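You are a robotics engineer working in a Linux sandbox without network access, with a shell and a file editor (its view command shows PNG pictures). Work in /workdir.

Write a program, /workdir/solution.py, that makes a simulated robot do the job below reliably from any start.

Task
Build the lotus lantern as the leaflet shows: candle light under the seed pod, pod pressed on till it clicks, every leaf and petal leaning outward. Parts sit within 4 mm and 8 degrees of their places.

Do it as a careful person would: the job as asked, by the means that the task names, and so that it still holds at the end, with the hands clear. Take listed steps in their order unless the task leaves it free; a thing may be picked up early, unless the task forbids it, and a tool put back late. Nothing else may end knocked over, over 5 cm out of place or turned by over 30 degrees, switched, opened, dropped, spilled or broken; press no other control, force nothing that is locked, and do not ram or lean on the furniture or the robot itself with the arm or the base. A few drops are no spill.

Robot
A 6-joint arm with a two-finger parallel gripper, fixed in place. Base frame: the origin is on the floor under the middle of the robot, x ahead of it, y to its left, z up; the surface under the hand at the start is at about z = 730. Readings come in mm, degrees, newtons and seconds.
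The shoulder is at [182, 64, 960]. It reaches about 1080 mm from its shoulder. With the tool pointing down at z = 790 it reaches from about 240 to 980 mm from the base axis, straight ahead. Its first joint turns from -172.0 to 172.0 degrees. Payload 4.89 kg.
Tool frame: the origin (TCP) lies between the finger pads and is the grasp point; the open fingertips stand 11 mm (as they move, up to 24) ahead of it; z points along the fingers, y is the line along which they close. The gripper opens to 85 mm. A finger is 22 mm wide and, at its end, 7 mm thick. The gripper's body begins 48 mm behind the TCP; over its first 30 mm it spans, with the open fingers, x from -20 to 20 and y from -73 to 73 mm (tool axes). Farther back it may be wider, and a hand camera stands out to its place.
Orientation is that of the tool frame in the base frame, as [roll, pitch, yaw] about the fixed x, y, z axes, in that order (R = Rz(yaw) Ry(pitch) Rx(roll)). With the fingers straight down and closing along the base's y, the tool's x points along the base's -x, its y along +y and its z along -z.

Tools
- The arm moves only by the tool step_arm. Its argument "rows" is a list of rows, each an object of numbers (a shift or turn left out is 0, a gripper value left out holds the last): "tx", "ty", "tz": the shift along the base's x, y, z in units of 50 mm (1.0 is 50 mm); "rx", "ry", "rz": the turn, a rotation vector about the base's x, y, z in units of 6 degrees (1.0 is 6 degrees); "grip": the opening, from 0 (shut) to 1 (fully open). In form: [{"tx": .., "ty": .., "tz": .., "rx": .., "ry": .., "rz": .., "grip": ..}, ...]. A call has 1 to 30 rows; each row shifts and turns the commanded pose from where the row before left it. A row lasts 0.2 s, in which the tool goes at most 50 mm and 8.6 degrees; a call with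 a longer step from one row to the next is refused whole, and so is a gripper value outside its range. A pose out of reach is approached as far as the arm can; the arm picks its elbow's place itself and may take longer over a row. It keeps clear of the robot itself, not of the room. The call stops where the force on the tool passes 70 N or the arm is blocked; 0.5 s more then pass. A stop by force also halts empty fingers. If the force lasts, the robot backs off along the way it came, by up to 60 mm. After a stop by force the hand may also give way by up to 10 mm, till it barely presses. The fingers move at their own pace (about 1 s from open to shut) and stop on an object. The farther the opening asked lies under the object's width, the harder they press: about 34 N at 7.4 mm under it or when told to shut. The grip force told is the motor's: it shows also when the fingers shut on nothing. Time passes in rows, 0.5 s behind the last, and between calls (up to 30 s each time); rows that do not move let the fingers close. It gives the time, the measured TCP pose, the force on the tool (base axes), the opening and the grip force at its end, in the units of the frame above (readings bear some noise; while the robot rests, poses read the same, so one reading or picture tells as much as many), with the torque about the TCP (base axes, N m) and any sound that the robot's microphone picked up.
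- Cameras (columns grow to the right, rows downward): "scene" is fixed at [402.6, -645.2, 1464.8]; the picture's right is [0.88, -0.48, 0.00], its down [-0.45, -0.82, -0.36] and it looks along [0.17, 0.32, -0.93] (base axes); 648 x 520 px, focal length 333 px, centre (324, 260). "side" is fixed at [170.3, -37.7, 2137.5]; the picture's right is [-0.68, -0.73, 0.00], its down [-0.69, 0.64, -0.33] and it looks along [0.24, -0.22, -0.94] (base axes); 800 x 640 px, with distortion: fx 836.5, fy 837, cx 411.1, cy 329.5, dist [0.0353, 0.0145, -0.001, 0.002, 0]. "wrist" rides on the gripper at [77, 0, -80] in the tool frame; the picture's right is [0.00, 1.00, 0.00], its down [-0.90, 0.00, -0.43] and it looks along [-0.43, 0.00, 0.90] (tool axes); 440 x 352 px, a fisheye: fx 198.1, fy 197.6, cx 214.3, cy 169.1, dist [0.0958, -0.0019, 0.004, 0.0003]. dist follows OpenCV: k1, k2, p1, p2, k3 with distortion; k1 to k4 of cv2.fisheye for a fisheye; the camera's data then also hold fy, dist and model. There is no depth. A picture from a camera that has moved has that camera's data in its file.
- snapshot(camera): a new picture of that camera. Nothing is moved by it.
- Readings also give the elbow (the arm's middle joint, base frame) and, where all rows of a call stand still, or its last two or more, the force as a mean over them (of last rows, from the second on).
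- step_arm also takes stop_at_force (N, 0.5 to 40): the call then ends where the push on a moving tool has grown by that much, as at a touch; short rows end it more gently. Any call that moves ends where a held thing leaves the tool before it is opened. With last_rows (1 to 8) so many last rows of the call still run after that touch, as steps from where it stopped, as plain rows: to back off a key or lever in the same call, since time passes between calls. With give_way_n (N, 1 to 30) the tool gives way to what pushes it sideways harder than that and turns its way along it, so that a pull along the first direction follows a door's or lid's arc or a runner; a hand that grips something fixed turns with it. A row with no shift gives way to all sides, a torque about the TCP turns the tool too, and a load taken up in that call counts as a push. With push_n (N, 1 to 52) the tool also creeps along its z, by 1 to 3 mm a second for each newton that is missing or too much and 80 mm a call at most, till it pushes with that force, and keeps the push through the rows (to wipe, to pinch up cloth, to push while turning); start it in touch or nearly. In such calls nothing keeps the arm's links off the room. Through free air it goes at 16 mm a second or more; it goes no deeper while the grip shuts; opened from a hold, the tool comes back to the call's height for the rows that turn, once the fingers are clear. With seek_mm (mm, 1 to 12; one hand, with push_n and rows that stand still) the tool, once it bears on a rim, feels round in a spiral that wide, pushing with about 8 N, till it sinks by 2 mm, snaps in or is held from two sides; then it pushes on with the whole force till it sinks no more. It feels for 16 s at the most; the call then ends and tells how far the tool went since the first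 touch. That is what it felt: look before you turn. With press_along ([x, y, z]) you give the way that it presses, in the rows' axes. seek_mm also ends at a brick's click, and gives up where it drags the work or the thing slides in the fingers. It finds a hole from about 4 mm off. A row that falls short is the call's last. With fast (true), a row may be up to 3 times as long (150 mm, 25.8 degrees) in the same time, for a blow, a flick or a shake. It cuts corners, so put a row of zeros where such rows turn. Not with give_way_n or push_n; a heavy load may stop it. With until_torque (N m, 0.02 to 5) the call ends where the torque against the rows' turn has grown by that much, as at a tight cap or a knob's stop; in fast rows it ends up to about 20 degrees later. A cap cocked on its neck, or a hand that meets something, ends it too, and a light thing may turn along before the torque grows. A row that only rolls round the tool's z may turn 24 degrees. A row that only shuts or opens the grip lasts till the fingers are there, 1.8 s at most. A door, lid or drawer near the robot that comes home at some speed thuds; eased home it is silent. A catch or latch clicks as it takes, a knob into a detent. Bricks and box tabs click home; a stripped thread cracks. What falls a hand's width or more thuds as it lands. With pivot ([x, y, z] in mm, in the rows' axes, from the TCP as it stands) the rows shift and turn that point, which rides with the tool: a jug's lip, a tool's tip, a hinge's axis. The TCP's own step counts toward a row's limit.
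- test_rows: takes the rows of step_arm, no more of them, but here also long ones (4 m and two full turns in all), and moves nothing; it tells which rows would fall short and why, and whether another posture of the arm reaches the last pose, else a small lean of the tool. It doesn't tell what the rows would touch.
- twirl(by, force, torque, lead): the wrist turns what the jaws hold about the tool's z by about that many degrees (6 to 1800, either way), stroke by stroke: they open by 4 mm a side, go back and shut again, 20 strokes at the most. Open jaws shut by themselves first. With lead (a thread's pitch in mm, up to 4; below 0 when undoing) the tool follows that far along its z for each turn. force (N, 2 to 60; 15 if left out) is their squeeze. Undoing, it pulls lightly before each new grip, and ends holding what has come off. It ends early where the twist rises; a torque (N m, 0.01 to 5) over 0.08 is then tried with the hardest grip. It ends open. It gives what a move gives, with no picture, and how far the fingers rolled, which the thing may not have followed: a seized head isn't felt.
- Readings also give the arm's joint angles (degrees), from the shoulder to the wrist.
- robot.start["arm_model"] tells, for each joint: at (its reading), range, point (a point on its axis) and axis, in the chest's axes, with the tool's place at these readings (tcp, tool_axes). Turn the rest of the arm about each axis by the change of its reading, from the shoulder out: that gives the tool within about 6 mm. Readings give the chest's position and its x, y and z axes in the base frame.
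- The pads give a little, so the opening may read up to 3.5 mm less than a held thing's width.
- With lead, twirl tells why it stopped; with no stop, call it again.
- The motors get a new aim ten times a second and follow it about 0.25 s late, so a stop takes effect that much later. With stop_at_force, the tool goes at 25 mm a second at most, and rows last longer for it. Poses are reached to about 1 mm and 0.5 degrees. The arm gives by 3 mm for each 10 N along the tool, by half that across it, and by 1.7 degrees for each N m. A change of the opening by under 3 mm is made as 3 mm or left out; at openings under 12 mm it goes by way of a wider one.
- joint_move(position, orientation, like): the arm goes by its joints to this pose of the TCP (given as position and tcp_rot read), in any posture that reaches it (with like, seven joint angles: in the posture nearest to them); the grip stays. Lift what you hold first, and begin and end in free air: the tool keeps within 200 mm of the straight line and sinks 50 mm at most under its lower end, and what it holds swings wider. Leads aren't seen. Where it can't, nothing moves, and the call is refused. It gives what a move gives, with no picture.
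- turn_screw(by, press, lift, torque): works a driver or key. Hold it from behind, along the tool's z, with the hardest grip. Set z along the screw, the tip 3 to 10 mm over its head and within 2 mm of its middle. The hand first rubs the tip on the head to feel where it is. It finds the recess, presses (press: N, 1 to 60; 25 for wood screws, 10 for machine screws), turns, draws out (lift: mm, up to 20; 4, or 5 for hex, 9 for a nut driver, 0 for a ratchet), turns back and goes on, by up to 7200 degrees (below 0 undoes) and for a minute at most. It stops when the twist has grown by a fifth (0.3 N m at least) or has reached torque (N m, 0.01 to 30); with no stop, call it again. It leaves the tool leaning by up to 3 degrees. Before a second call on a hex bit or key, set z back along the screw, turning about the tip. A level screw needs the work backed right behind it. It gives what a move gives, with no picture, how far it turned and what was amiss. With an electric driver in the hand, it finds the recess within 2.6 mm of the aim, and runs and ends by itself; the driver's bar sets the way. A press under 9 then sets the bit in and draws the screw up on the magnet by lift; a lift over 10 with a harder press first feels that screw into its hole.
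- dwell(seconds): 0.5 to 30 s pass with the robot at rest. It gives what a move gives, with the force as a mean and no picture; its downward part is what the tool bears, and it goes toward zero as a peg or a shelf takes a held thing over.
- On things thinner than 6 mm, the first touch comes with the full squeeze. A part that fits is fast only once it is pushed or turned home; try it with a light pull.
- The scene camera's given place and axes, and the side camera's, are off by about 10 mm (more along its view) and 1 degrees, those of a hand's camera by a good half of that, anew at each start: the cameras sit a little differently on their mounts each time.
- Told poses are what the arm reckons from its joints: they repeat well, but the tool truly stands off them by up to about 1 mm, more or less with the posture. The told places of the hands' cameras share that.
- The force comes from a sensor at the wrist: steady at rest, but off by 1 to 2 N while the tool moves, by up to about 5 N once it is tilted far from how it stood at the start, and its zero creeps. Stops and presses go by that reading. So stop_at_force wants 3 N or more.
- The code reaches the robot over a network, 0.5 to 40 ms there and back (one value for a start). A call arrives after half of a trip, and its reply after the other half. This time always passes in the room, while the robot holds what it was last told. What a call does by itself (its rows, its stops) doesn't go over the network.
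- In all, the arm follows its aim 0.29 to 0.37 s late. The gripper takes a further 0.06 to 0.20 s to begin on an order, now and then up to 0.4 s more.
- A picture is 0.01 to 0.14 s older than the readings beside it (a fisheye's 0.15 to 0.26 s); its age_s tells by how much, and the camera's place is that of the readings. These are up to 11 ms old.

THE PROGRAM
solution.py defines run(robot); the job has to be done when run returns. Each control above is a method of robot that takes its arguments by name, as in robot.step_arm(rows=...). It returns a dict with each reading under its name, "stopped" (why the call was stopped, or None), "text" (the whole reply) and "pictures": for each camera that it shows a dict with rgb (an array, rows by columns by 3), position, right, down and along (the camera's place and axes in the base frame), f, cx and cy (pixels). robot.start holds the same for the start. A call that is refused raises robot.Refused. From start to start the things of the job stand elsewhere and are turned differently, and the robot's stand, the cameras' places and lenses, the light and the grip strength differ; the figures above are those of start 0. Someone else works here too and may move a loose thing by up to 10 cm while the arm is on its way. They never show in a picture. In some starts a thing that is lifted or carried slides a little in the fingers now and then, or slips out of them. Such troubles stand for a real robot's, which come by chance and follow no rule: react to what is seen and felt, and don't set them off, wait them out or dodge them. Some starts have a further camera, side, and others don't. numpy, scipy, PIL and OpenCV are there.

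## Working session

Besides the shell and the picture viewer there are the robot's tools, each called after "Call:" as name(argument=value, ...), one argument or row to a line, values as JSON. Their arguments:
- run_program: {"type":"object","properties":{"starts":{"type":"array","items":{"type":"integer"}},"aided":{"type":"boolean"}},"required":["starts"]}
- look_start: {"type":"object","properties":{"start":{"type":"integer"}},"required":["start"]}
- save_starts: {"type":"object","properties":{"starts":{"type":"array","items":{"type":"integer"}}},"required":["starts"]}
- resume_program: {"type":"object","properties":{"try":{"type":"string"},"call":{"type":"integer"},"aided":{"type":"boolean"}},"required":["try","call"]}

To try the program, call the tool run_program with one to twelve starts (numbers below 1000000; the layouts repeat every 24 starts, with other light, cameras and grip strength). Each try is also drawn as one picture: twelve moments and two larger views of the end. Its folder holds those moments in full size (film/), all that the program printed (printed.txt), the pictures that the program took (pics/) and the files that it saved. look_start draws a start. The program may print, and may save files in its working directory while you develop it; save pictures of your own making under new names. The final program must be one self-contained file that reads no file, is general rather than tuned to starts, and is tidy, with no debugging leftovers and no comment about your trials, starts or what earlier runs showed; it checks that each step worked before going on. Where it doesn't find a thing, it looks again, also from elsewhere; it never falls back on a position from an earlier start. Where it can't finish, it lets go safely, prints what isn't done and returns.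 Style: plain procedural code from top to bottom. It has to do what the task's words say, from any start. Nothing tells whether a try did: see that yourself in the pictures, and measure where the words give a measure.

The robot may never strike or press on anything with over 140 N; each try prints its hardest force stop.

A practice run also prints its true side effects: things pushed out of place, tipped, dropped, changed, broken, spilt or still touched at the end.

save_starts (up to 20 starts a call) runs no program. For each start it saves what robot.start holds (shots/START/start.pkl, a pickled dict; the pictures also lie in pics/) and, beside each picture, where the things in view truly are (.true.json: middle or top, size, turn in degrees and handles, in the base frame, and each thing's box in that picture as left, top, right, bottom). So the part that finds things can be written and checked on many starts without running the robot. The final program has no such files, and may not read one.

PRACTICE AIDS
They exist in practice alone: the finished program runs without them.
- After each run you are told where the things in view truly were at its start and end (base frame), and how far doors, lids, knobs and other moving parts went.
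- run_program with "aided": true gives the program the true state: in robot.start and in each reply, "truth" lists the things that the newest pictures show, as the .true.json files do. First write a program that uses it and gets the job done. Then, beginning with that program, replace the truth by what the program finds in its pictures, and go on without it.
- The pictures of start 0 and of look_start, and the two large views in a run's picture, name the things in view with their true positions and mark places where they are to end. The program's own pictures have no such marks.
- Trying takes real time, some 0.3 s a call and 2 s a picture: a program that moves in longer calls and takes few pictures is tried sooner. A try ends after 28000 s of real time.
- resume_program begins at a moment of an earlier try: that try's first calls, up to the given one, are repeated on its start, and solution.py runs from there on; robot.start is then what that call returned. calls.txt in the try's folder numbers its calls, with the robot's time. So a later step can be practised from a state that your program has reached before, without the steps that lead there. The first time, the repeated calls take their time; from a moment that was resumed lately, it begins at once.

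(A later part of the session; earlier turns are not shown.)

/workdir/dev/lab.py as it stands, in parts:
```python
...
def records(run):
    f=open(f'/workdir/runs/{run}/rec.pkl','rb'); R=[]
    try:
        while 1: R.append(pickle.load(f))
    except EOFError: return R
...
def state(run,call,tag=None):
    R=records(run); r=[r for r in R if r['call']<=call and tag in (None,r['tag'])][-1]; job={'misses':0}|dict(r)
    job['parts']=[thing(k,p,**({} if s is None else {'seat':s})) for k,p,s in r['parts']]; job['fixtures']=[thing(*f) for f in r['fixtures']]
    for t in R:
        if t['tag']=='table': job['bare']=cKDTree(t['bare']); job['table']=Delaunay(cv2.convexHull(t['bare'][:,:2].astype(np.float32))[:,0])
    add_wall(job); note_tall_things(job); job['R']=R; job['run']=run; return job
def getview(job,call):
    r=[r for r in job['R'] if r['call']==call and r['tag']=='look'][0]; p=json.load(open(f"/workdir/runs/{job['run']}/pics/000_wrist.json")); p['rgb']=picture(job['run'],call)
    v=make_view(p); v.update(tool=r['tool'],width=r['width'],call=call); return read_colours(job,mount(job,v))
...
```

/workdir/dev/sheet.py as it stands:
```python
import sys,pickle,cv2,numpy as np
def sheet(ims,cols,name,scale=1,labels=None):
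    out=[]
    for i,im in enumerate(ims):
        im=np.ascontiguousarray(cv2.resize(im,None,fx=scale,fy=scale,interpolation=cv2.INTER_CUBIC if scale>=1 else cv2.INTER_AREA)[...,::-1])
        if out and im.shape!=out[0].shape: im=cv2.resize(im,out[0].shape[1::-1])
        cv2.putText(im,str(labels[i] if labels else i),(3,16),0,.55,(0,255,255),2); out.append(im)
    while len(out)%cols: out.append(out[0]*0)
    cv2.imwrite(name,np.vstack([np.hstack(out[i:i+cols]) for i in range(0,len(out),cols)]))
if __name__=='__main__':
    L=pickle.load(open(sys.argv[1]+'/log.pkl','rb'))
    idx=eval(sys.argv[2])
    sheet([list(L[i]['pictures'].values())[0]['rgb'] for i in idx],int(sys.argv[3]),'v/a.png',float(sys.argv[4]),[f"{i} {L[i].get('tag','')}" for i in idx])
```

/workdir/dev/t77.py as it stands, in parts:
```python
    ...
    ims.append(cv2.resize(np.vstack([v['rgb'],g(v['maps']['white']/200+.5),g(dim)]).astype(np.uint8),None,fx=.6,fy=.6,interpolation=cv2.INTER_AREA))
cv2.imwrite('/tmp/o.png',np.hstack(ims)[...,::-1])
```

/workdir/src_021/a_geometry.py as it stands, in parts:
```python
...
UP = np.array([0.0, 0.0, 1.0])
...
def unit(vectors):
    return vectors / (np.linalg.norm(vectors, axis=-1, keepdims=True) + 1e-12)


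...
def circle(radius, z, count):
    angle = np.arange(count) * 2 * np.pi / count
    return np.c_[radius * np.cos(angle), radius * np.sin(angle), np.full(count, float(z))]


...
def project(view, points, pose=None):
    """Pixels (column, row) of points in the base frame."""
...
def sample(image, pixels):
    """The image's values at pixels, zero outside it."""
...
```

Call:
run_program(
  starts=[356,339,345,346,354,355,357,348,340,352],
)

```text
start 356: the program ran to its end; ended at 2286 s after 1474 calls; force stops 0; side effects: none; picture: runs/021_start356/film.png
truly, at the start (base frame, mm): green leaf middle [373.0, -568.0, 732.0], turned 176.0 degrees; green leaf middle [445.0, -686.0, 732.0], turned -19.0 degrees; green leaf middle [478.0, -593.0, 732.0], turned 117.0 degrees; green leaf middle [828.0, -426.0, 732.0], turned -78.0 degrees; pink petal middle [464.0, -193.0, 736.0], turned 65.0 degrees; pink petal middle [737.0, -211.0, 744.0], turned 68.0 degrees; pink petal middle [628.0, -78.0, 740.0], turned 178.0 degrees; pink petal middle [844.0, -81.0, 734.0], turned -17.0 degrees; pink petal middle [509.0, -209.0, 735.0], turned 111.0 degrees; pink petal middle [814.0, -332.0, 734.0], turned -128.0 degrees; pink petal middle [414.0, -329.0, 734.0], turned 164.0 degrees; pink petal middle [845.0, -174.0, 734.0], turned 67.0 degrees; white petal middle [833.0, -491.0, 736.0], turned 40.0 degrees; white petal middle [508.0, -435.0, 736.0], turned 26.0 degrees; white petal middle [775.0, -692.0, 753.0], turned 100.0 degrees; white petal middle [657.0, -600.0, 753.0], turned -91.0 degrees
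truly, at the end (base frame, mm): green leaf middle [779.0, -338.0, 770.0], turned 23.0 degrees; green leaf middle [722.0, -479.0, 770.0], turned -67.0 degrees; green leaf middle [638.0, -281.0, 770.0], turned 113.0 degrees; green leaf middle [581.0, -422.0, 770.0], turned -157.0 degrees; pink petal middle [739.0, -320.0, 801.0], turned 45.0 degrees; pink petal middle [620.0, -321.0, 801.0], turned 135.0 degrees; pink petal middle [596.0, -381.0, 801.0], turned -180.0 degrees; pink petal middle [681.0, -464.0, 801.0], turned -90.0 degrees; pink petal middle [621.0, -439.0, 801.0], turned -135.0 degrees; pink petal middle [764.0, -379.0, 801.0], turned 0.0 degrees; pink petal middle [740.0, -439.0, 801.0], turned -45.0 degrees; pink petal middle [679.0, -296.0, 801.0], turned 90.0 degrees; white petal middle [680.0, -332.0, 816.0], turned 90.0 degrees; white petal middle [680.0, -428.0, 816.0], turned -90.0 degrees; white petal middle [639.0, -404.0, 816.0], turned -150.0 degrees; white petal middle [721.0, -403.0, 816.0], turned -30.0 degrees
The lantern is built.

start 339: the program ran to its end; ended at 1770 s after 1233 calls; force stops 0; side effects: none; picture: runs/021_start339/film.png
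truly, at the start (base frame, mm): green leaf middle [539.0, -655.0, 768.0], turned 0.0 degrees; green leaf middle [596.0, -760.0, 732.0], turned -86.0 degrees; green leaf middle [679.0, -655.0, 768.0], turned 0.0 degrees; green leaf middle [871.0, -652.0, 732.0], turned -134.0 degrees; pink petal middle [548.0, -126.0, 787.0], turned -2.0 degrees; pink petal middle [620.0, -129.0, 787.0], turned -2.0 degrees; pink petal middle [766.0, -118.0, 747.0], turned 84.0 degrees; pink petal middle [732.0, -33.0, 734.0], turned -24.0 degrees; pink petal middle [405.0, -109.0, 734.0], turned -78.0 degrees; pink petal middle [552.0, -193.0, 746.0], turned 118.0 degrees; pink petal middle [368.0, -328.0, 734.0], turned -120.0 degrees; pink petal middle [765.0, -207.0, 744.0], turned 76.0 degrees; white petal middle [645.0, -507.0, 736.0], turned -1.0 degrees; white petal middle [418.0, -677.0, 736.0], turned -132.0 degrees; white petal middle [416.0, -526.0, 736.0], turned -168.0 degrees; white petal middle [428.0, -387.0, 736.0], turned 100.0 degrees
truly, at the end (base frame, mm): green leaf middle [531.0, -422.0, 770.0], turned -157.0 degrees; green leaf middle [729.0, -339.0, 770.0], turned 23.0 degrees; green leaf middle [671.0, -479.0, 770.0], turned -67.0 degrees; green leaf middle [588.0, -281.0, 770.0], turned 113.0 degrees; pink petal middle [689.0, -439.0, 801.0], turned -45.0 degrees; pink petal middle [689.0, -321.0, 801.0], turned 45.0 degrees; pink petal middle [714.0, -380.0, 801.0], turned 0.0 degrees; pink petal middle [546.0, -380.0, 801.0], turned -180.0 degrees; pink petal middle [571.0, -440.0, 801.0], turned -135.0 degrees; pink petal middle [629.0, -296.0, 801.0], turned 90.0 degrees; pink petal middle [570.0, -321.0, 801.0], turned 135.0 degrees; pink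 petal middle [630.0, -464.0, 801.0], turned -90.0 degrees; white petal middle [589.0, -404.0, 816.0], turned -150.0 degrees; white petal middle [629.0, -333.0, 816.0], turned 90.0 degrees; white petal middle [630.0, -428.0, 816.0], turned -90.0 degrees; white petal middle [589.0, -357.0, 816.0], turned 150.0 degrees
The lantern is built.

start 345: the program ran to its end; ended at 2070 s after 1415 calls; force stops 0; side effects: none; picture: runs/021_start345/film.png
truly, at the start (base frame, mm): green leaf middle [644.0, -706.0, 732.0], turned -70.0 degrees; green leaf middle [414.0, -640.0, 732.0], turned 147.0 degrees; green leaf middle [823.0, -577.0, 733.0], turned -47.0 degrees; green leaf middle [757.0, -721.0, 732.0], turned 35.0 degrees; pink petal middle [446.0, -77.0, 734.0], turned 139.0 degrees; pink petal middle [660.0, -65.0, 787.0], turned 0.0 degrees; pink petal middle [732.0, -65.0, 787.0], turned 0.0 degrees; pink petal middle [865.0, -10.0, 734.0], turned 108.0 degrees; pink petal middle [513.0, -225.0, 734.0], turned 85.0 degrees; pink petal middle [464.0, -341.0, 734.0], turned 109.0 degrees; pink petal middle [666.0, -143.0, 744.0], turned 99.0 degrees; pink petal middle [816.0, -135.0, 744.0], turned -110.0 degrees; white petal middle [472.0, -540.0, 736.0], turned -128.0 degrees; white petal middle [805.0, -278.0, 736.0], turned 172.0 degrees; white petal middle [844.0, -657.0, 736.0], turned 108.0 degrees; white petal middle [711.0, -457.0, 736.0], turned 178.0 degrees
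truly, at the end (base frame, mm): green leaf middle [779.0, -289.0, 770.0], turned 23.0 degrees; green leaf middle [581.0, -372.0, 770.0], turned -157.0 degrees; green leaf middle [639.0, -231.0, 770.0], turned 113.0 degrees; green leaf middle [721.0, -429.0, 770.0], turned -67.0 degrees; pink petal middle [596.0, -330.0, 801.0], turned -180.0 degrees; pink petal middle [739.0, -270.0, 801.0], turned 45.0 degrees; pink petal middle [764.0, -330.0, 801.0], turned 0.0 degrees; pink petal middle [680.0, -246.0, 801.0], turned 90.0 degrees; pink petal middle [740.0, -389.0, 801.0], turned -45.0 degrees; pink petal middle [621.0, -390.0, 801.0], turned -135.0 degrees; pink petal middle [620.0, -271.0, 801.0], turned 135.0 degrees; pink petal middle [680.0, -414.0, 801.0], turned -90.0 degrees; white petal middle [639.0, -307.0, 816.0], turned 150.0 degrees; white petal middle [680.0, -378.0, 816.0], turned -90.0 degrees; white petal middle [680.0, -283.0, 816.0], turned 90.0 degrees; white petal middle [721.0, -306.0, 816.0], turned 30.0 degrees
The lantern is built.

start 346: the program ran to its end; ended at 1693 s after 1226 calls; force stops 0; side effects: none; picture: runs/021_start346/film.png
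truly, at the start (base frame, mm): green leaf middle [463.0, -689.0, 732.0], turned 127.0 degrees; green leaf middle [573.0, -591.0, 752.0], turned -8.0 degrees; green leaf middle [873.0, -684.0, 732.0], turned -77.0 degrees; green leaf middle [760.0, -732.0, 732.0], turned -117.0 degrees; pink petal middle [612.0, 0.0, 734.0], turned -31.0 degrees; pink petal middle [608.0, -123.0, 748.0], turned 53.0 degrees; pink petal middle [732.0, -65.0, 787.0], turned 0.0 degrees; pink petal middle [804.0, -65.0, 787.0], turned 0.0 degrees; pink petal middle [803.0, -195.0, 736.0], turned 159.0 degrees; pink petal middle [491.0, -246.0, 734.0], turned -27.0 degrees; pink petal middle [676.0, -130.0, 748.0], turned 94.0 degrees; pink petal middle [401.0, -152.0, 734.0], turned -163.0 degrees; white petal middle [466.0, -389.0, 736.0], turned 140.0 degrees; white petal middle [807.0, -406.0, 736.0], turned 140.0 degrees; white petal middle [693.0, -481.0, 747.0], turned -67.0 degrees; white petal middle [809.0, -332.0, 736.0], turned 67.0 degrees
truly, at the end (base frame, mm): green leaf middle [639.0, -231.0, 770.0], turned 113.0 degrees; green leaf middle [722.0, -429.0, 770.0], turned -67.0 degrees; green leaf middle [779.0, -289.0, 770.0], turned 23.0 degrees; green leaf middle [581.0, -371.0, 770.0], turned -157.0 degrees; pink petal middle [620.0, -271.0, 801.0], turned 135.0 degrees; pink petal middle [680.0, -246.0, 801.0], turned 90.0 degrees; pink petal middle [764.0, -330.0, 801.0], turned 0.0 degrees; pink petal middle [680.0, -414.0, 801.0], turned -90.0 degrees; pink petal middle [621.0, -390.0, 801.0], turned -135.0 degrees; pink petal middle [596.0, -330.0, 801.0], turned -180.0 degrees; pink petal middle [739.0, -270.0, 801.0], turned 45.0 degrees; pink petal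 middle [740.0, -389.0, 801.0], turned -45.0 degrees; white petal middle [639.0, -354.0, 816.0], turned -150.0 degrees; white petal middle [721.0, -306.0, 816.0], turned 30.0 degrees; white petal middle [680.0, -282.0, 816.0], turned 90.0 degrees; white petal middle [680.0, -378.0, 816.0], turned -90.0 degrees
The lantern is built.

start 354: the program ran to its end; ended at 1628 s after 1132 calls; force stops 0; side effects: none; picture: runs/021_start354/film.png
truly, at the start (base frame, mm): green leaf middle [609.0, -725.0, 732.0], turned -69.0 degrees; green leaf middle [819.0, -732.0, 732.0], turned -149.0 degrees; green leaf middle [677.0, -628.0, 738.0], turned -78.0 degrees; green leaf middle [911.0, -599.0, 732.0], turned -15.0 degrees; pink petal middle [472.0, -7.0, 734.0], turned 71.0 degrees; pink petal middle [448.0, -143.0, 734.0], turned 179.0 degrees; pink petal middle [732.0, -65.0, 787.0], turned 0.0 degrees; pink petal middle [931.0, -36.0, 734.0], turned 38.0 degrees; pink petal middle [569.0, -112.0, 748.0], turned 179.0 degrees; pink petal middle [815.0, -433.0, 734.0], turned -96.0 degrees; pink petal middle [646.0, -26.0, 740.0], turned 10.0 degrees; pink petal middle [804.0, -145.0, 787.0], turned 0.0 degrees; white petal middle [538.0, -240.0, 736.0], turned 98.0 degrees; white petal middle [518.0, -498.0, 743.0], turned 22.0 degrees; white petal middle [475.0, -344.0, 736.0], turned 80.0 degrees; white petal middle [718.0, -480.0, 741.0], turned -22.0 degrees
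truly, at the end (base frame, mm): green leaf middle [639.0, -231.0, 770.0], turned 113.0 degrees; green leaf middle [581.0, -372.0, 770.0], turned -157.0 degrees; green leaf middle [779.0, -289.0, 770.0], turned 23.0 degrees; green leaf middle [722.0, -429.0, 770.0], turned -67.0 degrees; pink petal middle [680.0, -414.0, 801.0], turned -90.0 degrees; pink petal middle [680.0, -246.0, 801.0], turned 90.0 degrees; pink petal middle [739.0, -270.0, 801.0], turned 45.0 degrees; pink petal middle [621.0, -390.0, 801.0], turned -135.0 degrees; pink petal middle [764.0, -330.0, 801.0], turned 0.0 degrees; pink petal middle [620.0, -271.0, 801.0], turned 135.0 degrees; pink petal middle [596.0, -330.0, 801.0], turned -180.0 degrees; pink petal middle [740.0, -389.0, 801.0], turned -45.0 degrees; white petal middle [639.0, -307.0, 816.0], turned 150.0 degrees; white petal middle [721.0, -306.0, 816.0], turned 30.0 degrees; white petal middle [721.0, -354.0, 816.0], turned -30.0 degrees; white petal middle [680.0, -283.0, 816.0], turned 90.0 degrees
The lantern is built.

start 355: the program ran to its end; ended at 1986 s after 1324 calls; force stops 0; side effects: none; picture: runs/021_start355/film.png
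truly, at the start (base frame, mm): green leaf middle [724.0, -597.0, 752.0], turned -172.0 degrees; green leaf middle [826.0, -739.0, 732.0], turned -137.0 degrees; green leaf middle [702.0, -715.0, 732.0], turned 66.0 degrees; green leaf middle [514.0, -404.0, 732.0], turned 125.0 degrees; pink petal middle [641.0, -73.0, 787.0], turned 1.0 degrees; pink petal middle [519.0, -56.0, 734.0], turned -167.0 degrees; pink petal middle [720.0, -25.0, 743.0], turned -84.0 degrees; pink petal middle [946.0, -18.0, 734.0], turned 109.0 degrees; pink petal middle [834.0, 29.0, 734.0], turned 121.0 degrees; pink petal middle [665.0, -191.0, 739.0], turned -34.0 degrees; pink petal middle [473.0, -264.0, 734.0], turned -162.0 degrees; pink petal middle [778.0, -112.0, 746.0], turned -174.0 degrees; white petal middle [598.0, -265.0, 736.0], turned 82.0 degrees; white petal middle [532.0, -675.0, 736.0], turned -171.0 degrees; white petal middle [621.0, -553.0, 742.0], turned 47.0 degrees; white petal middle [848.0, -411.0, 736.0], turned -171.0 degrees
truly, at the end (base frame, mm): green leaf middle [768.0, -430.0, 770.0], turned -68.0 degrees; green leaf middle [629.0, -370.0, 770.0], turned -158.0 degrees; green leaf middle [828.0, -290.0, 770.0], turned 22.0 degrees; green leaf middle [689.0, -230.0, 770.0], turned 112.0 degrees; pink petal middle [789.0, -272.0, 801.0], turned 44.0 degrees; pink petal middle [668.0, -389.0, 801.0], turned -136.0 degrees; pink petal middle [644.0, -329.0, 801.0], turned 179.0 degrees; pink petal middle [727.0, -414.0, 801.0], turned -91.0 degrees; pink petal middle [729.0, -246.0, 801.0], turned 89.0 degrees; pink petal middle [787.0, -390.0, 801.0], turned -46.0 degrees; pink petal middle [670.0, -270.0, 801.0], turned 134.0 degrees; pink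 petal middle [812.0, -331.0, 801.0], turned -1.0 degrees; white petal middle [728.0, -377.0, 816.0], turned -91.0 degrees; white petal middle [729.0, -282.0, 816.0], turned 89.0 degrees; white petal middle [687.0, -306.0, 816.0], turned 149.0 degrees; white petal middle [769.0, -354.0, 816.0], turned -31.0 degrees
The lantern is built.

start 357: the program ran to its end; ended at 1720 s after 1174 calls; force stops 0; side effects: none; picture: runs/021_start357/film.png
truly, at the start (base frame, mm): green leaf middle [424.0, -737.0, 732.0], turned 66.0 degrees; green leaf middle [603.0, -814.0, 732.0], turned 162.0 degrees; green leaf middle [427.0, -627.0, 732.0], turned 105.0 degrees; green leaf middle [848.0, -720.0, 732.0], turned 113.0 degrees; pink petal middle [586.0, -174.0, 760.0], turned -11.0 degrees; pink petal middle [526.0, -110.0, 742.0], turned -83.0 degrees; pink petal middle [564.0, -294.0, 736.0], turned 163.0 degrees; pink petal middle [785.0, -170.0, 736.0], turned -95.0 degrees; pink petal middle [404.0, -427.0, 734.0], turned -153.0 degrees; pink petal middle [332.0, -223.0, 734.0], turned 71.0 degrees; pink petal middle [472.0, -248.0, 739.0], turned 130.0 degrees; pink petal middle [762.0, -239.0, 745.0], turned -29.0 degrees; white petal middle [517.0, -500.0, 740.0], turned 44.0 degrees; white petal middle [546.0, -653.0, 743.0], turned 132.0 degrees; white petal middle [585.0, -566.0, 736.0], turned -176.0 degrees; white petal middle [663.0, -615.0, 790.0], turned 0.0 degrees
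truly, at the end (base frame, mm): green leaf middle [671.0, -529.0, 770.0], turned -67.0 degrees; green leaf middle [729.0, -389.0, 770.0], turned 23.0 degrees; green leaf middle [588.0, -331.0, 770.0], turned 113.0 degrees; green leaf middle [531.0, -472.0, 770.0], turned -157.0 degrees; pink petal middle [714.0, -430.0, 801.0], turned 0.0 degrees; pink petal middle [546.0, -431.0, 801.0], turned -180.0 degrees; pink petal middle [690.0, -489.0, 801.0], turned -45.0 degrees; pink petal middle [630.0, -514.0, 801.0], turned -90.0 degrees; pink petal middle [571.0, -371.0, 801.0], turned 135.0 degrees; pink petal middle [689.0, -371.0, 801.0], turned 45.0 degrees; pink petal middle [571.0, -490.0, 801.0], turned -135.0 degrees; pink petal middle [629.0, -346.0, 801.0], turned 90.0 degrees; white petal middle [630.0, -478.0, 816.0], turned -90.0 degrees; white petal middle [589.0, -454.0, 816.0], turned -150.0 degrees; white petal middle [671.0, -454.0, 816.0], turned -30.0 degrees; white petal middle [629.0, -383.0, 816.0], turned 90.0 degrees
The lantern is built.

start 348: the program ran to its end; ended at 2274 s after 1538 calls; force stops 0; side effects: none; picture: runs/021_start348/film.png
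truly, at the start (base frame, mm): green leaf middle [602.0, -738.0, 732.0], turned 78.0 degrees; green leaf middle [456.0, -508.0, 732.0], turned 57.0 degrees; green leaf middle [680.0, -617.0, 738.0], turned -57.0 degrees; green leaf middle [803.0, -589.0, 768.0], turned 1.0 degrees; pink petal middle [462.0, -133.0, 734.0], turned -78.0 degrees; pink petal middle [719.0, -97.0, 748.0], turned -173.0 degrees; pink petal middle [542.0, -227.0, 734.0], turned -13.0 degrees; pink petal middle [849.0, -15.0, 734.0], turned 79.0 degrees; pink petal middle [639.0, -184.0, 740.0], turned -29.0 degrees; pink petal middle [505.0, -426.0, 734.0], turned -88.0 degrees; pink petal middle [469.0, -12.0, 734.0], turned -150.0 degrees; pink petal middle [780.0, -189.0, 737.0], turned 165.0 degrees; white petal middle [831.0, -361.0, 736.0], turned 67.0 degrees; white petal middle [621.0, -474.0, 750.0], turned -99.0 degrees; white petal middle [684.0, -496.0, 761.0], turned -141.0 degrees; white petal middle [755.0, -717.0, 736.0], turned -128.0 degrees
truly, at the end (base frame, mm): green leaf middle [638.0, -231.0, 770.0], turned 113.0 degrees; green leaf middle [779.0, -289.0, 770.0], turned 23.0 degrees; green leaf middle [581.0, -372.0, 770.0], turned -157.0 degrees; green leaf middle [722.0, -429.0, 770.0], turned -67.0 degrees; pink petal middle [596.0, -331.0, 801.0], turned -180.0 degrees; pink petal middle [764.0, -330.0, 801.0], turned 0.0 degrees; pink petal middle [740.0, -389.0, 801.0], turned -45.0 degrees; pink petal middle [680.0, -414.0, 801.0], turned -90.0 degrees; pink petal middle [621.0, -390.0, 801.0], turned -135.0 degrees; pink petal middle [620.0, -271.0, 801.0], turned 135.0 degrees; pink petal middle [680.0, -246.0, 801.0], turned 90.0 degrees; pink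 petal middle [739.0, -271.0, 801.0], turned 45.0 degrees; white petal middle [721.0, -354.0, 816.0], turned -30.0 degrees; white petal middle [721.0, -306.0, 816.0], turned 30.0 degrees; white petal middle [639.0, -307.0, 816.0], turned 150.0 degrees; white petal middle [680.0, -378.0, 816.0], turned -90.0 degrees
The lantern is built.

start 340: the program ran to its end; ended at 1544 s after 1051 calls; force stops 0; side effects: none; picture: runs/021_start340/film.png
truly, at the start (base frame, mm): green leaf middle [536.0, -601.0, 768.0], turned 0.0 degrees; green leaf middle [416.0, -700.0, 732.0], turned 175.0 degrees; green leaf middle [632.0, -643.0, 738.0], turned -140.0 degrees; green leaf middle [855.0, -639.0, 732.0], turned 23.0 degrees; pink petal middle [783.0, 2.0, 734.0], turned -85.0 degrees; pink petal middle [610.0, -65.0, 787.0], turned 0.0 degrees; pink petal middle [682.0, -65.0, 787.0], turned 0.0 degrees; pink petal middle [754.0, -65.0, 787.0], turned 0.0 degrees; pink petal middle [487.0, -98.0, 749.0], turned -62.0 degrees; pink petal middle [384.0, -281.0, 734.0], turned 147.0 degrees; pink petal middle [549.0, -157.0, 744.0], turned 85.0 degrees; pink petal middle [757.0, -150.0, 747.0], turned 0.0 degrees; white petal middle [468.0, -247.0, 736.0], turned -176.0 degrees; white petal middle [566.0, -507.0, 790.0], turned 9.0 degrees; white petal middle [809.0, -478.0, 759.0], turned 17.0 degrees; white petal middle [752.0, -669.0, 736.0], turned 57.0 degrees
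truly, at the end (base frame, mm): green leaf middle [589.0, -231.0, 770.0], turned 113.0 degrees; green leaf middle [671.0, -429.0, 770.0], turned -67.0 degrees; green leaf middle [729.0, -289.0, 770.0], turned 23.0 degrees; green leaf middle [531.0, -371.0, 770.0], turned -157.0 degrees; pink petal middle [689.0, -270.0, 801.0], turned 45.0 degrees; pink petal middle [630.0, -414.0, 801.0], turned -90.0 degrees; pink petal middle [570.0, -271.0, 801.0], turned 135.0 degrees; pink petal middle [690.0, -389.0, 801.0], turned -45.0 degrees; pink petal middle [714.0, -330.0, 801.0], turned 0.0 degrees; pink petal middle [630.0, -246.0, 801.0], turned 90.0 degrees; pink petal middle [546.0, -330.0, 801.0], turned -180.0 degrees; pink petal middle [571.0, -390.0, 801.0], turned -135.0 degrees; white petal middle [589.0, -354.0, 816.0], turned -150.0 degrees; white petal middle [589.0, -307.0, 816.0], turned 150.0 degrees; white petal middle [630.0, -378.0, 816.0], turned -90.0 degrees; white petal middle [671.0, -306.0, 816.0], turned 30.0 degrees
The lantern is built.

start 352: the program ran to its end; ended at 1899 s after 1334 calls; force stops 0; side effects: none; picture: runs/021_start352/film.png
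truly, at the start (base frame, mm): green leaf middle [518.0, -445.0, 732.0], turned 115.0 degrees; green leaf middle [516.0, -551.0, 732.0], turned -11.0 degrees; green leaf middle [676.0, -537.0, 744.0], turned 89.0 degrees; green leaf middle [804.0, -682.0, 732.0], turned 38.0 degrees; pink petal middle [454.0, -37.0, 734.0], turned 2.0 degrees; pink petal middle [464.0, -200.0, 734.0], turned 99.0 degrees; pink petal middle [775.0, -36.0, 757.0], turned -101.0 degrees; pink petal middle [731.0, -108.0, 758.0], turned 2.0 degrees; pink petal middle [564.0, -240.0, 734.0], turned 76.0 degrees; pink petal middle [706.0, -33.0, 757.0], turned -2.0 degrees; pink petal middle [944.0, 60.0, 734.0], turned 76.0 degrees; pink petal middle [854.0, -95.0, 787.0], turned 0.0 degrees; white petal middle [633.0, -416.0, 738.0], turned -55.0 degrees; white petal middle [825.0, -440.0, 750.0], turned -130.0 degrees; white petal middle [895.0, -500.0, 736.0], turned 103.0 degrees; white petal middle [669.0, -621.0, 736.0], turned 2.0 degrees
truly, at the end (base frame, mm): green leaf middle [631.0, -322.0, 770.0], turned -157.0 degrees; green leaf middle [829.0, -239.0, 770.0], turned 23.0 degrees; green leaf middle [689.0, -181.0, 770.0], turned 113.0 degrees; green leaf middle [772.0, -379.0, 770.0], turned -67.0 degrees; pink petal middle [730.0, -196.0, 801.0], turned 90.0 degrees; pink petal middle [814.0, -280.0, 801.0], turned 0.0 degrees; pink petal middle [791.0, -338.0, 801.0], turned -45.0 degrees; pink petal middle [670.0, -221.0, 801.0], turned 135.0 degrees; pink petal middle [646.0, -280.0, 801.0], turned -180.0 degrees; pink petal middle [731.0, -364.0, 801.0], turned -90.0 degrees; pink petal middle [671.0, -340.0, 801.0], turned -135.0 degrees; pink petal middle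 [789.0, -220.0, 801.0], turned 45.0 degrees; white petal middle [772.0, -257.0, 816.0], turned 30.0 degrees; white petal middle [771.0, -304.0, 816.0], turned -30.0 degrees; white petal middle [730.0, -233.0, 816.0], turned 90.0 degrees; white petal middle [689.0, -304.0, 816.0], turned -150.0 degrees
The lantern is built.
```

```bash
cd /workdir; python3 dev/seq.py 021 | cut -c1-700; ls runs/021_start356/ runs/021_start356/film; for d in runs/021_start*; do echo $d $(grep -c "left the tool" $d/out.txt) slips; grep CHECK $d/out.txt | tail -1 | grep -o "d[0-9.]* a[0-9]*" | tr -d 'da' | awk '{if($1>a)a=$1; if($2>b)b=$2} END{print "  max d",a,"max a",b, NR}'; done
```

```text
339  c p w~ w~ w~ g~ g~ p~ p> g~[slip]x g> g~ p> p> p>[rack6.3] p~ g g g g~ g p p p p p p p p w w w w w w END t1770 cpu102
340  c p p~ g~ g g g g p p p p' p p p p~ p w~ w[slip]x w w~[slip]x w~ w w' w w~ w w> w END t1544 cpu89
345  c? c p w~ w~ g~ w~[slip] p~ p> p~ g g g~ g w~ g~ g p p p p p~ p[slip]! p p p~ p p w w w w~[thud] w[slip]! w'' w> w> w>[rack10.2] w~ w~x w> w~ w w END t2070 cpu154
346  c p w~ w~ g~ g~ w~ w~ p~ p> p> p~ g g g g p p~ p p p~ p p p p p~ p w w w w w~ w w[slip]x w END t1693 cpu82
348  c p[tap2] p~ p~ w~ w~ w~ p> p> p~ w> w> w> g~ w> w> w> g~ g g g g p p p p p p p~ p p w w~ w w w w w> w> w> w> w> w> w~ w END t2274 cpu150
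352  c p w~ w~ w~ g~ w> w> w> w~ g g[slip]! g~ g g g p p p p p p p p~ p w w w w w~ w w> w> w> w~ w END t1899 cpu104
354  c p w~ w~ w~ g~ w> w~ g> g~ g g g! g g~ g p p p p p~ p p p p w w w w w w~ w END t1628 cpu75
355  c p[tap3] p~ w~ w~ w~[reach]? w~[reach]? w~ w~ g> g> g> g> g> g~[slip]x g> g~ g g w~ g g p p p p p p~ p p p w~ w w w w w w END t1986 cpu133
356  c p p~ w~ p~ w~ g~ p~ p> w> w> w~ w> w~[slip]x w~ w> w> w> w> g g g g p p p~ p p~ p p~ p p p~ p p[slip]x p[slip]x p w w w w~ w w' w~ w END t2286 cpu128
357  c p w~ w~ w~ w~ p~ w~ g~ p> p~ g g g g p p p~ p p p p p p> p~ p w w w w w w~ w END t1720 cpu92
runs/021_start356/:
calls.txt
film
film.png
out.txt
pics
printed.txt
rec.pkl
solution.py

runs/021_start356/film:
00_0s.png
01_50s.png
02_128s.png
03_205s.png
04_328s.png
05_513s.png
06_786s.png
07_975s.png
08_1203s.png
09_1482s.png
10_2024s.png
11_2286s.png
runs/021_start339 1 slips
  max d 1.2 max a 3 20
runs/021_start340 2 slips
  max d 1.2 max a 3 20
runs/021_start345 3 slips
  max d 1.2 max a 3 20
runs/021_start346 1 slips
  max d 1.3 max a 3 20
runs/021_start348 0 slips
  max d 1.0 max a 3 20
runs/021_start352 1 slips
  max d 1.1 max a 3 20
runs/021_start354 0 slips
  max d 1.4 max a 3 20
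runs/021_start355 1 slips
  max d 1.2 max a 3 20
runs/021_start356 3 slips
  max d 1.5 max a 3 20
runs/021_start357 0 slips
  max d 1.5 max a 3 20
```

View /workdir/runs/021_start356/film.png

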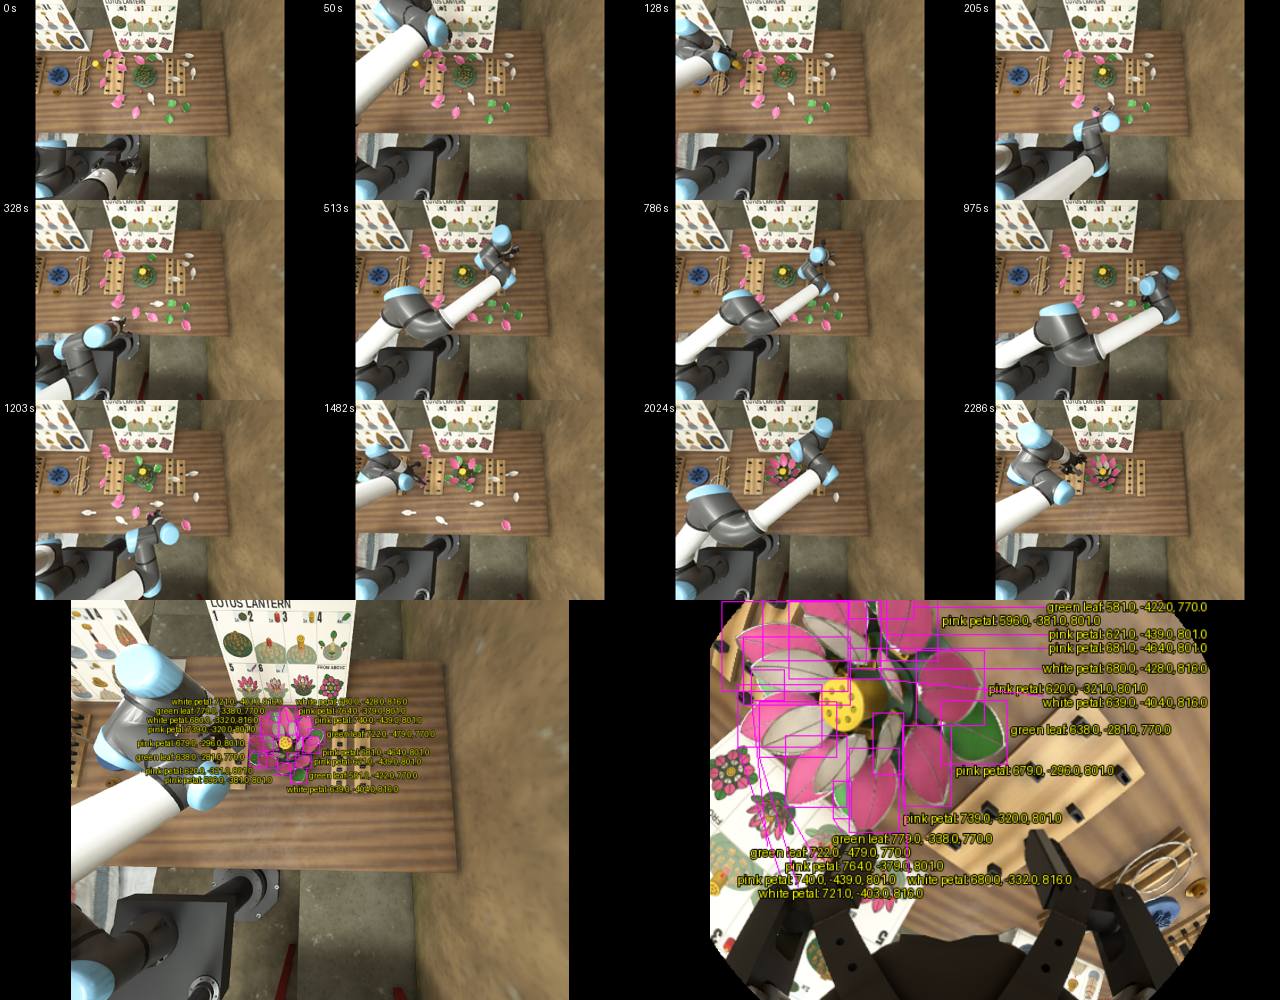

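```bash
cd /workdir/dev; cat > ends.py <<'E'
from lab import *
ims=[]
for d in sorted(glob.glob(f'/workdir/runs/{sys.argv[1]}_start*')):
    run=os.path.basename(d); job=state(run,10**6); C=[r['call'] for r in records(run) if r['tag']=='look'][-5:]
    V=[getview(job,c) for c in C]; mid=job['base'][:3,3]+70*UP
    v=max(V,key=lambda v:sample(v['clear'],project(v,mid+circle(125,0,24))).mean()+.3*unit(v['pose'][:3,3]-mid)[2])
    im=cv2.resize(cv2.getRectSubPix(v['rgb'],(230,230),tuple(map(float,project(v,mid)))),(320,320),interpolation=cv2.INTER_CUBIC); cv2.putText(im,run[-3:],(5,20),0,.7,(255,255,0),2); ims.append(im)
while len(ims)%5: ims.append(0*ims[0])
cv2.imwrite('/tmp/o.png',np.vstack([np.hstack(ims[i:i+5]) for i in range(0,len(ims),5)])[...,::-1])
E
python3 ends.py 021; cd ..; for d in runs/021_start*; do echo $d; grep -B4 "FIT True candle" $d/out.txt | grep press | cut -c1-170; grep -B6 "FIT True pod" $d/out.txt | grep "heard" | cut -c1-150; done; grep -h "heard" runs/021_start*/out.txt | grep -v -i "snap\|click" | cut -c1-220
```

```text
runs/021_start339
  71   98   press True 10.4:-0 9.6:-0 8.3:-0 6.6:-0 5.4:-0 2.6:-0 1.7:-0 0.6:0 0.1:2 0.1:5 0.0:7 0.0:5 aside [0. 0.] 
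 114  156   !!  ['heard: snap'] [-1.9, 1.7, 11.6] 44.3
runs/021_start340
  70  105   press True 10.9:0 9.3:0 8.2:0 6.3:-0 5.6:-0 2.5:0 1.3:0 0.5:0 -0.6:2 -0.6:5 -0.6:3 aside [0. 0.] 
 113  163   !!  ['heard: snap'] [-4.0, 3.1, 10.3] 44.4
runs/021_start345
  86  119   press True 10.4:0 9.5:0 8.3:-0 6.4:-0 5.4:-0 2.6:0 1.6:-0 0.6:-0 -0.6:-0 -1.2:2 -1.2:4 -1.3:6 -1.2:5 aside [0. 0.] 
 130  175   !!  ['heard: snap'] [0.7, 1.8, 12.1] 44.4
runs/021_start346
  72   97   press True 10.7:0 9.5:0 8.5:-0 6.3:-0 5.1:0 3.1:0 1.2:0 0.1:0 -1.1:-0 -1.6:2 -1.6:5 -1.6:7 -1.6:5 aside [0. 0.] 
 116  157   !!  ['heard: snap'] [0.2, 3.6, 10.1] 44.3
runs/021_start348
  71  101   press True 10.5:-0 9.5:0 8.0:-0 6.7:-1 5.5:-0 2.6:-0 1.5:-0 0.4:-0 -0.6:1 -0.6:5 -0.7:7 -0.7:5 aside [0. 0.] 
 118  160   !!  ['heard: snap'] [-3.1, 2.8, 13.3] 44.5
runs/021_start352
  72   97   press True 10.8:-0 9.1:0 8.2:-0 6.9:-0 5.2:0 3.3:0 1.7:0 0.5:0 -1.3:0 -1.4:2 -1.4:5 -1.5:7 -1.4:5 aside [0. 0.] 
 116  157   !!  ['heard: snap'] [-2.2, 0.7, 9.2] 44.5
runs/021_start354
  71   99   press True 10.6:-0 9.7:-0 7.7:0 6.7:-0 5.5:-0 2.7:0 1.4:1 0.3:0 -0.9:0 -1.2:4 -1.2:7 -1.1:3 aside [0. 0.] 
 115  153   !!  ['heard: snap'] [-3.0, 2.2, 13.1] 44.0
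runs/021_start355
  72  102   press True 10.2:-0 9.8:2 7.8:-0 6.9:-0 5.2:-0 3.3:0 1.0:0 0.1:-0 -1.0:-0 -1.2:2 -1.2:4 -1.3:8 -1.2:5 aside [0. 0.] 
 119  166   !!  ['heard: snap'] [-4.8, 2.2, 11.2] 44.5
runs/021_start356
  71  103   press True 10.2:-0 8.8:0 7.7:-0 6.6:-0 4.8:0 2.6:0 1.3:-0 -0.4:-0 -1.3:0 -1.4:2 -1.5:6 -1.4:5 aside [0. 0.] 
 114  158   !!  ['heard: snap'] [-3.6, -1.5, 10.7] 44.4
runs/021_start357
  71   98   press True 10.3:-0 9.5:0 7.8:1 6.7:1 5.3:1 3.1:0 1.0:0 -0.0:0 -0.7:1 -0.8:3 -0.9:7 -0.8:5 aside [0. 0.] 
 115  156   !!  ['heard: snap'] [-3.0, 2.1, 13.2] 44.5
1076 1519   !!  ['heard: thud'] [-1.3, -0.7, 1.6] 28.7
1092 1542   !! stopped in row 5: the held thing left the tool; the commanded pose is now the measured one ['heard: thud'] [-1.7, 0.9, -1.8] 26.2
```

View /tmp/o.png

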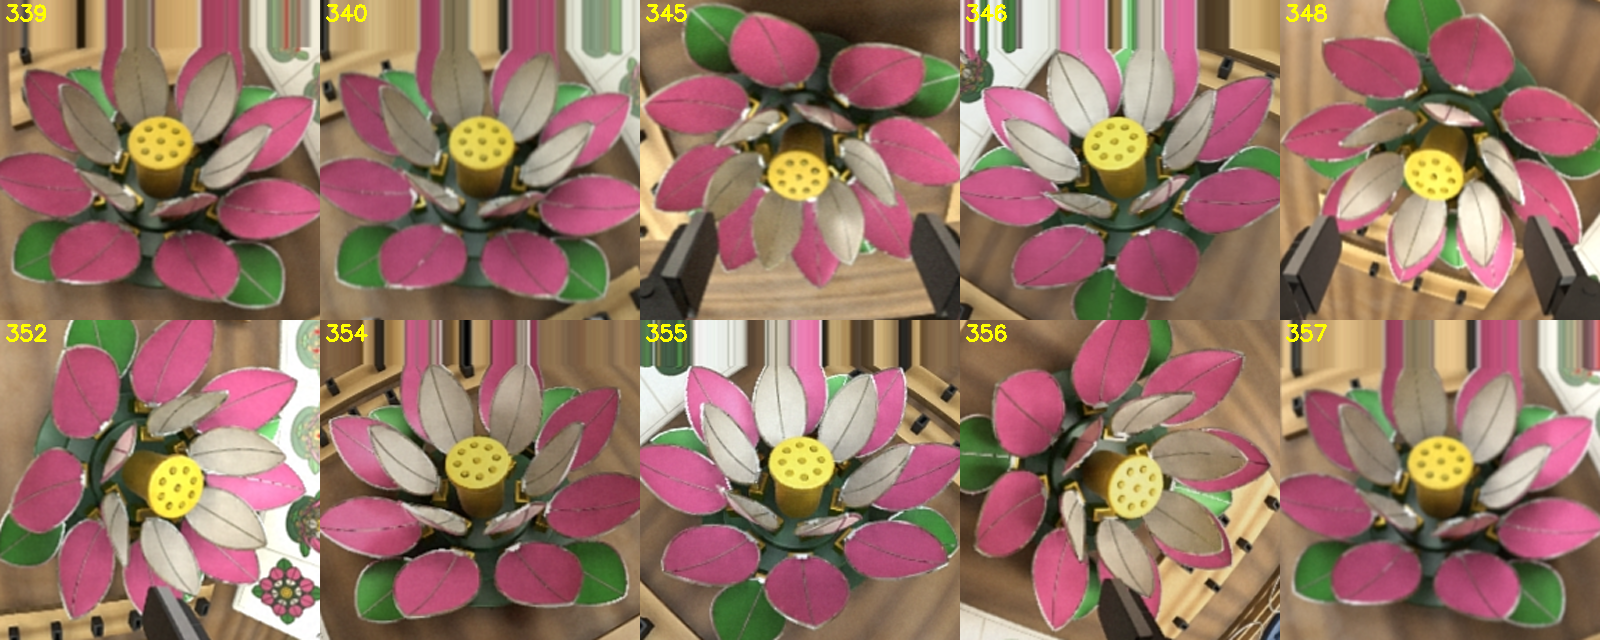

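```bash
cd /workdir; grep -B3 -A3 "out of reach" runs/021_start355/out.txt | cut -c1-330; echo; grep -B14 -A3 "FIT False" runs/021_start354/out.txt | cut -c1-200; echo; awk '$1>=1050 && $1<=1150' runs/021_start345/out.txt | cut -c1-200; grep -h ROUTE runs/021*/out.txt | cut -c1-100 | head -30
```

```text
 207  298    load q0.80/k0.69 [ 0. -0.  0.] [0. 0. 0.]
 217  311   rack white rack moved 0.0 q0.00
 223  318  TASK white(56,-88,z16 r838 t66) carry c4.2 w41 o51 lean32 t44 m1.53 cpu22
 225  326   !!  ['out of reach, approached as far as the arm can: row 1 (row 1: joint 3 at its end (1 is at the should'] [-1.2, 0.1, 0.1] 51.2
 225  326   approach False  
 231  333  TASK white(56,-88,z16 r838 t66) carry c4.6 w41 o51 lean32 t44T m1.54 cpu22
 232  337   !!  ['out of reach, approached as far as the arm can: row 14 (row 14: joint 3 at its end (1 is at the shou'] [-1.3, 0.1, 0.0] 51.2
 232  337   approach False  
 238  343  TASK white(57,-88,z16 r838 t66) carry c3.6 w12 o27 lean11 t76 m1.51 cpu23
 240  350   approach True q0.92 s0.9 [-0.1 -0.1 -0. ]

 382  564   take True w 56.4
 384  568    load q0.93/k0.82 [0. 0. 0.] [0. 0. 0.]
 384  568    base q0.97 n174 [ 0.4  0.2 -0.1]
 386  570    load q0.96/k0.91 [0. 0. 0.] [0. 0. 0.]
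 386  570    base q0.89 n149 [ 0.1 -0.3  0.1]
 406  594   press True 14.6:-0 13.5:-0 12.7:0 10.3:-1 9.5:-0 7.4:-0 4.2:-0 2.2:-0 -0.0:-1 -0.5:1 -0.7:3 -1.3:4 -1.5:5 -2.3:6 -2.3:6 -2.3:4 -2.2:4 -1.9:3 -2.0:5 aside [ 0.  -0.4] True@2.4
 408  598   FIT True green 3 71.4
 414  609  TASK green(-72,-403,z14 r918 t42) fit c4.6 w56 o71 lean1 t44T m1.73 cpu43
 416  611   approach True q0.88 s1.0 [ 0.1 -0.2  0. ]
 422  619    load q1.00/k0.89 [-1.1 -0.7  0.7] [-0.8  1.2  0. ]
 422  619   take True w 56.8
 422  619   BRING False 0
 422  619   PUT (0.0, 71.8) green(-176,-392,z14 r851 t43)
 424  624    load q0.99/k0.83 [ 0.  -0.6  0.6] [-0.5  0.6  0.2]
 428  631   FIT False green None None
 444  647    base q0.98 n1307 [-0.7  0.2 -0. ]
 444  647   CHECK True ca0 q0.00 s0.0 d0.0 a0 | po0 q0.74 s0.5 d0.7 a0 | gr2 q0.96 s0.8 d0.9 a3 | gr3 q0.97 s0.9 d1.2 a3
 444  647  TASK green(-176,-392,z14 r851 t43) fit c1.1 w56 o71 lean31 t11 m1.72 cpu44

1054 1479   press True 14.4:-0 13.4:0 12.6:-0 11.1:1 9.8:-0 6.8:-0 4.5:-0 1.6:-0 0.5:-0 -0.5:-0 -1.6:-0 -2.1:3 -2.1:4 -2.3:8 -2.3:4 -2.2:4 -2.2:3 -2.4:3 -2.3:5 aside [0. 0.] True@2.4
1056 1483   FIT True white 0 55.9
1062 1494  TASK white(-143,-384,z6 r856 t108) carry c3.2 w14 o24 lean39 t-148T m1.67 cpu71
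1065 1502   approach True q0.90 s1.0 [ 0.2  0.8 -0. ]
1071 1510    load q0.92/k0.84 [ 3.8  0.5 -0.6] [ 0.6 -3.8  1.1]
1071 1510   take True w 14.0
1071 1510   PUT (0.0, 29.0) white(-231,-304,z37 r740 t138)
1073 1515    load q0.78/k0.69 [ 0. -0.  0.] [0. 0. 0.]
1076 1519   !!  ['heard: thud'] [-1.3, -0.7, 1.6] 28.7
1083 1529   parts 20 new ['white(-262,-321,z6 r739 t71) 1.69'] gone ['white(-231,-304,z39 r740 t138)'] doubted 0
1083 1529  TASK white(-262,-321,z6 r739 t71) fit c5.2 w41 o56 lean51 t20 m1.69 cpu72
1085 1533   approach True q0.89 s1.0 [ 0.5 -0.1  0. ]
1091 1541    load q0.75/k0.57 [ 0.3 -0.4 -0.2] [-0.  -0.3 -0.6]
1091 1541   take True w 40.9
1092 1542   !! stopped in row 5: the held thing left the tool; the commanded pose is now the measured one ['heard: thud'] [-1.7, 0.9, -1.8] 26.2
1092 1542   BRING False 0
1092 1542   FIT False white None None
1098 1549   parts 20 new ['white(-283,-336,z5 r743 t107) 1.37'] gone [] doubted 0
1108 1559    base q0.78 n351 [-0.1  0.3 -0.1]
1108 1559   CHECK True ca0 q0.00 s0.0 d0.0 a0 | po0 q0.71 s0.5 d0.3 a0 | gr2 q0.88 s0.3 d1.0 a3 | gr3 q0.57 s0.3 d1.0 a3 | gr1 q0.73 s0.3 d0.7 a3 | gr0 q0.68 s0.3 d0.9 a3 | pi3 q0.74 s0.7 d0.3 a3 | pi
1114 1569  TASK white(-283,-336,z7 r743 t108) fit c7.3 w41 o56 lean56 t-52T m1.58 cpu74
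1116 1572   approach True q0.92 s1.0 [ 0.5  0.5 -0. ]
1122 1580    load q0.90/k0.63 [-1.5 -0.2  0.2] [ 0.2  1.6 -0.4]
1122 1580   take True w 40.9
1124 1587    load q0.82/k0.69 [0. 0. 0.] [0. 0. 0.]
1124 1587    base q0.47 n82 [0.2 0.8 0.1]
1126 1589    load q0.44/k0.32 [0. 0. 0.] [0. 0. 0.]
1126 1589    base q0.41 n56 [ 0.1  0.7 -0. ]
1131 1595   press False 14.4:-0 14.2:2 14.1:5 14.2:4 aside [0. 0.] 
1134 1598    load q0.49/k0.35 [0. 0. 0.] [0. 0. 0.]
1134 1598    base q0.36 n54 [ 0.1 -0.2 -0. ]
1139 1604   press False 14.3:0 14.1:2 14.0:5 14.1:3 aside [0. 0.] 
1142 1606    load q0.48/k0.32 [0. 0. 0.] [0. 0. 0.]
1142 1606    base q0.37 n56 [-0.1  0.   0. ]
```

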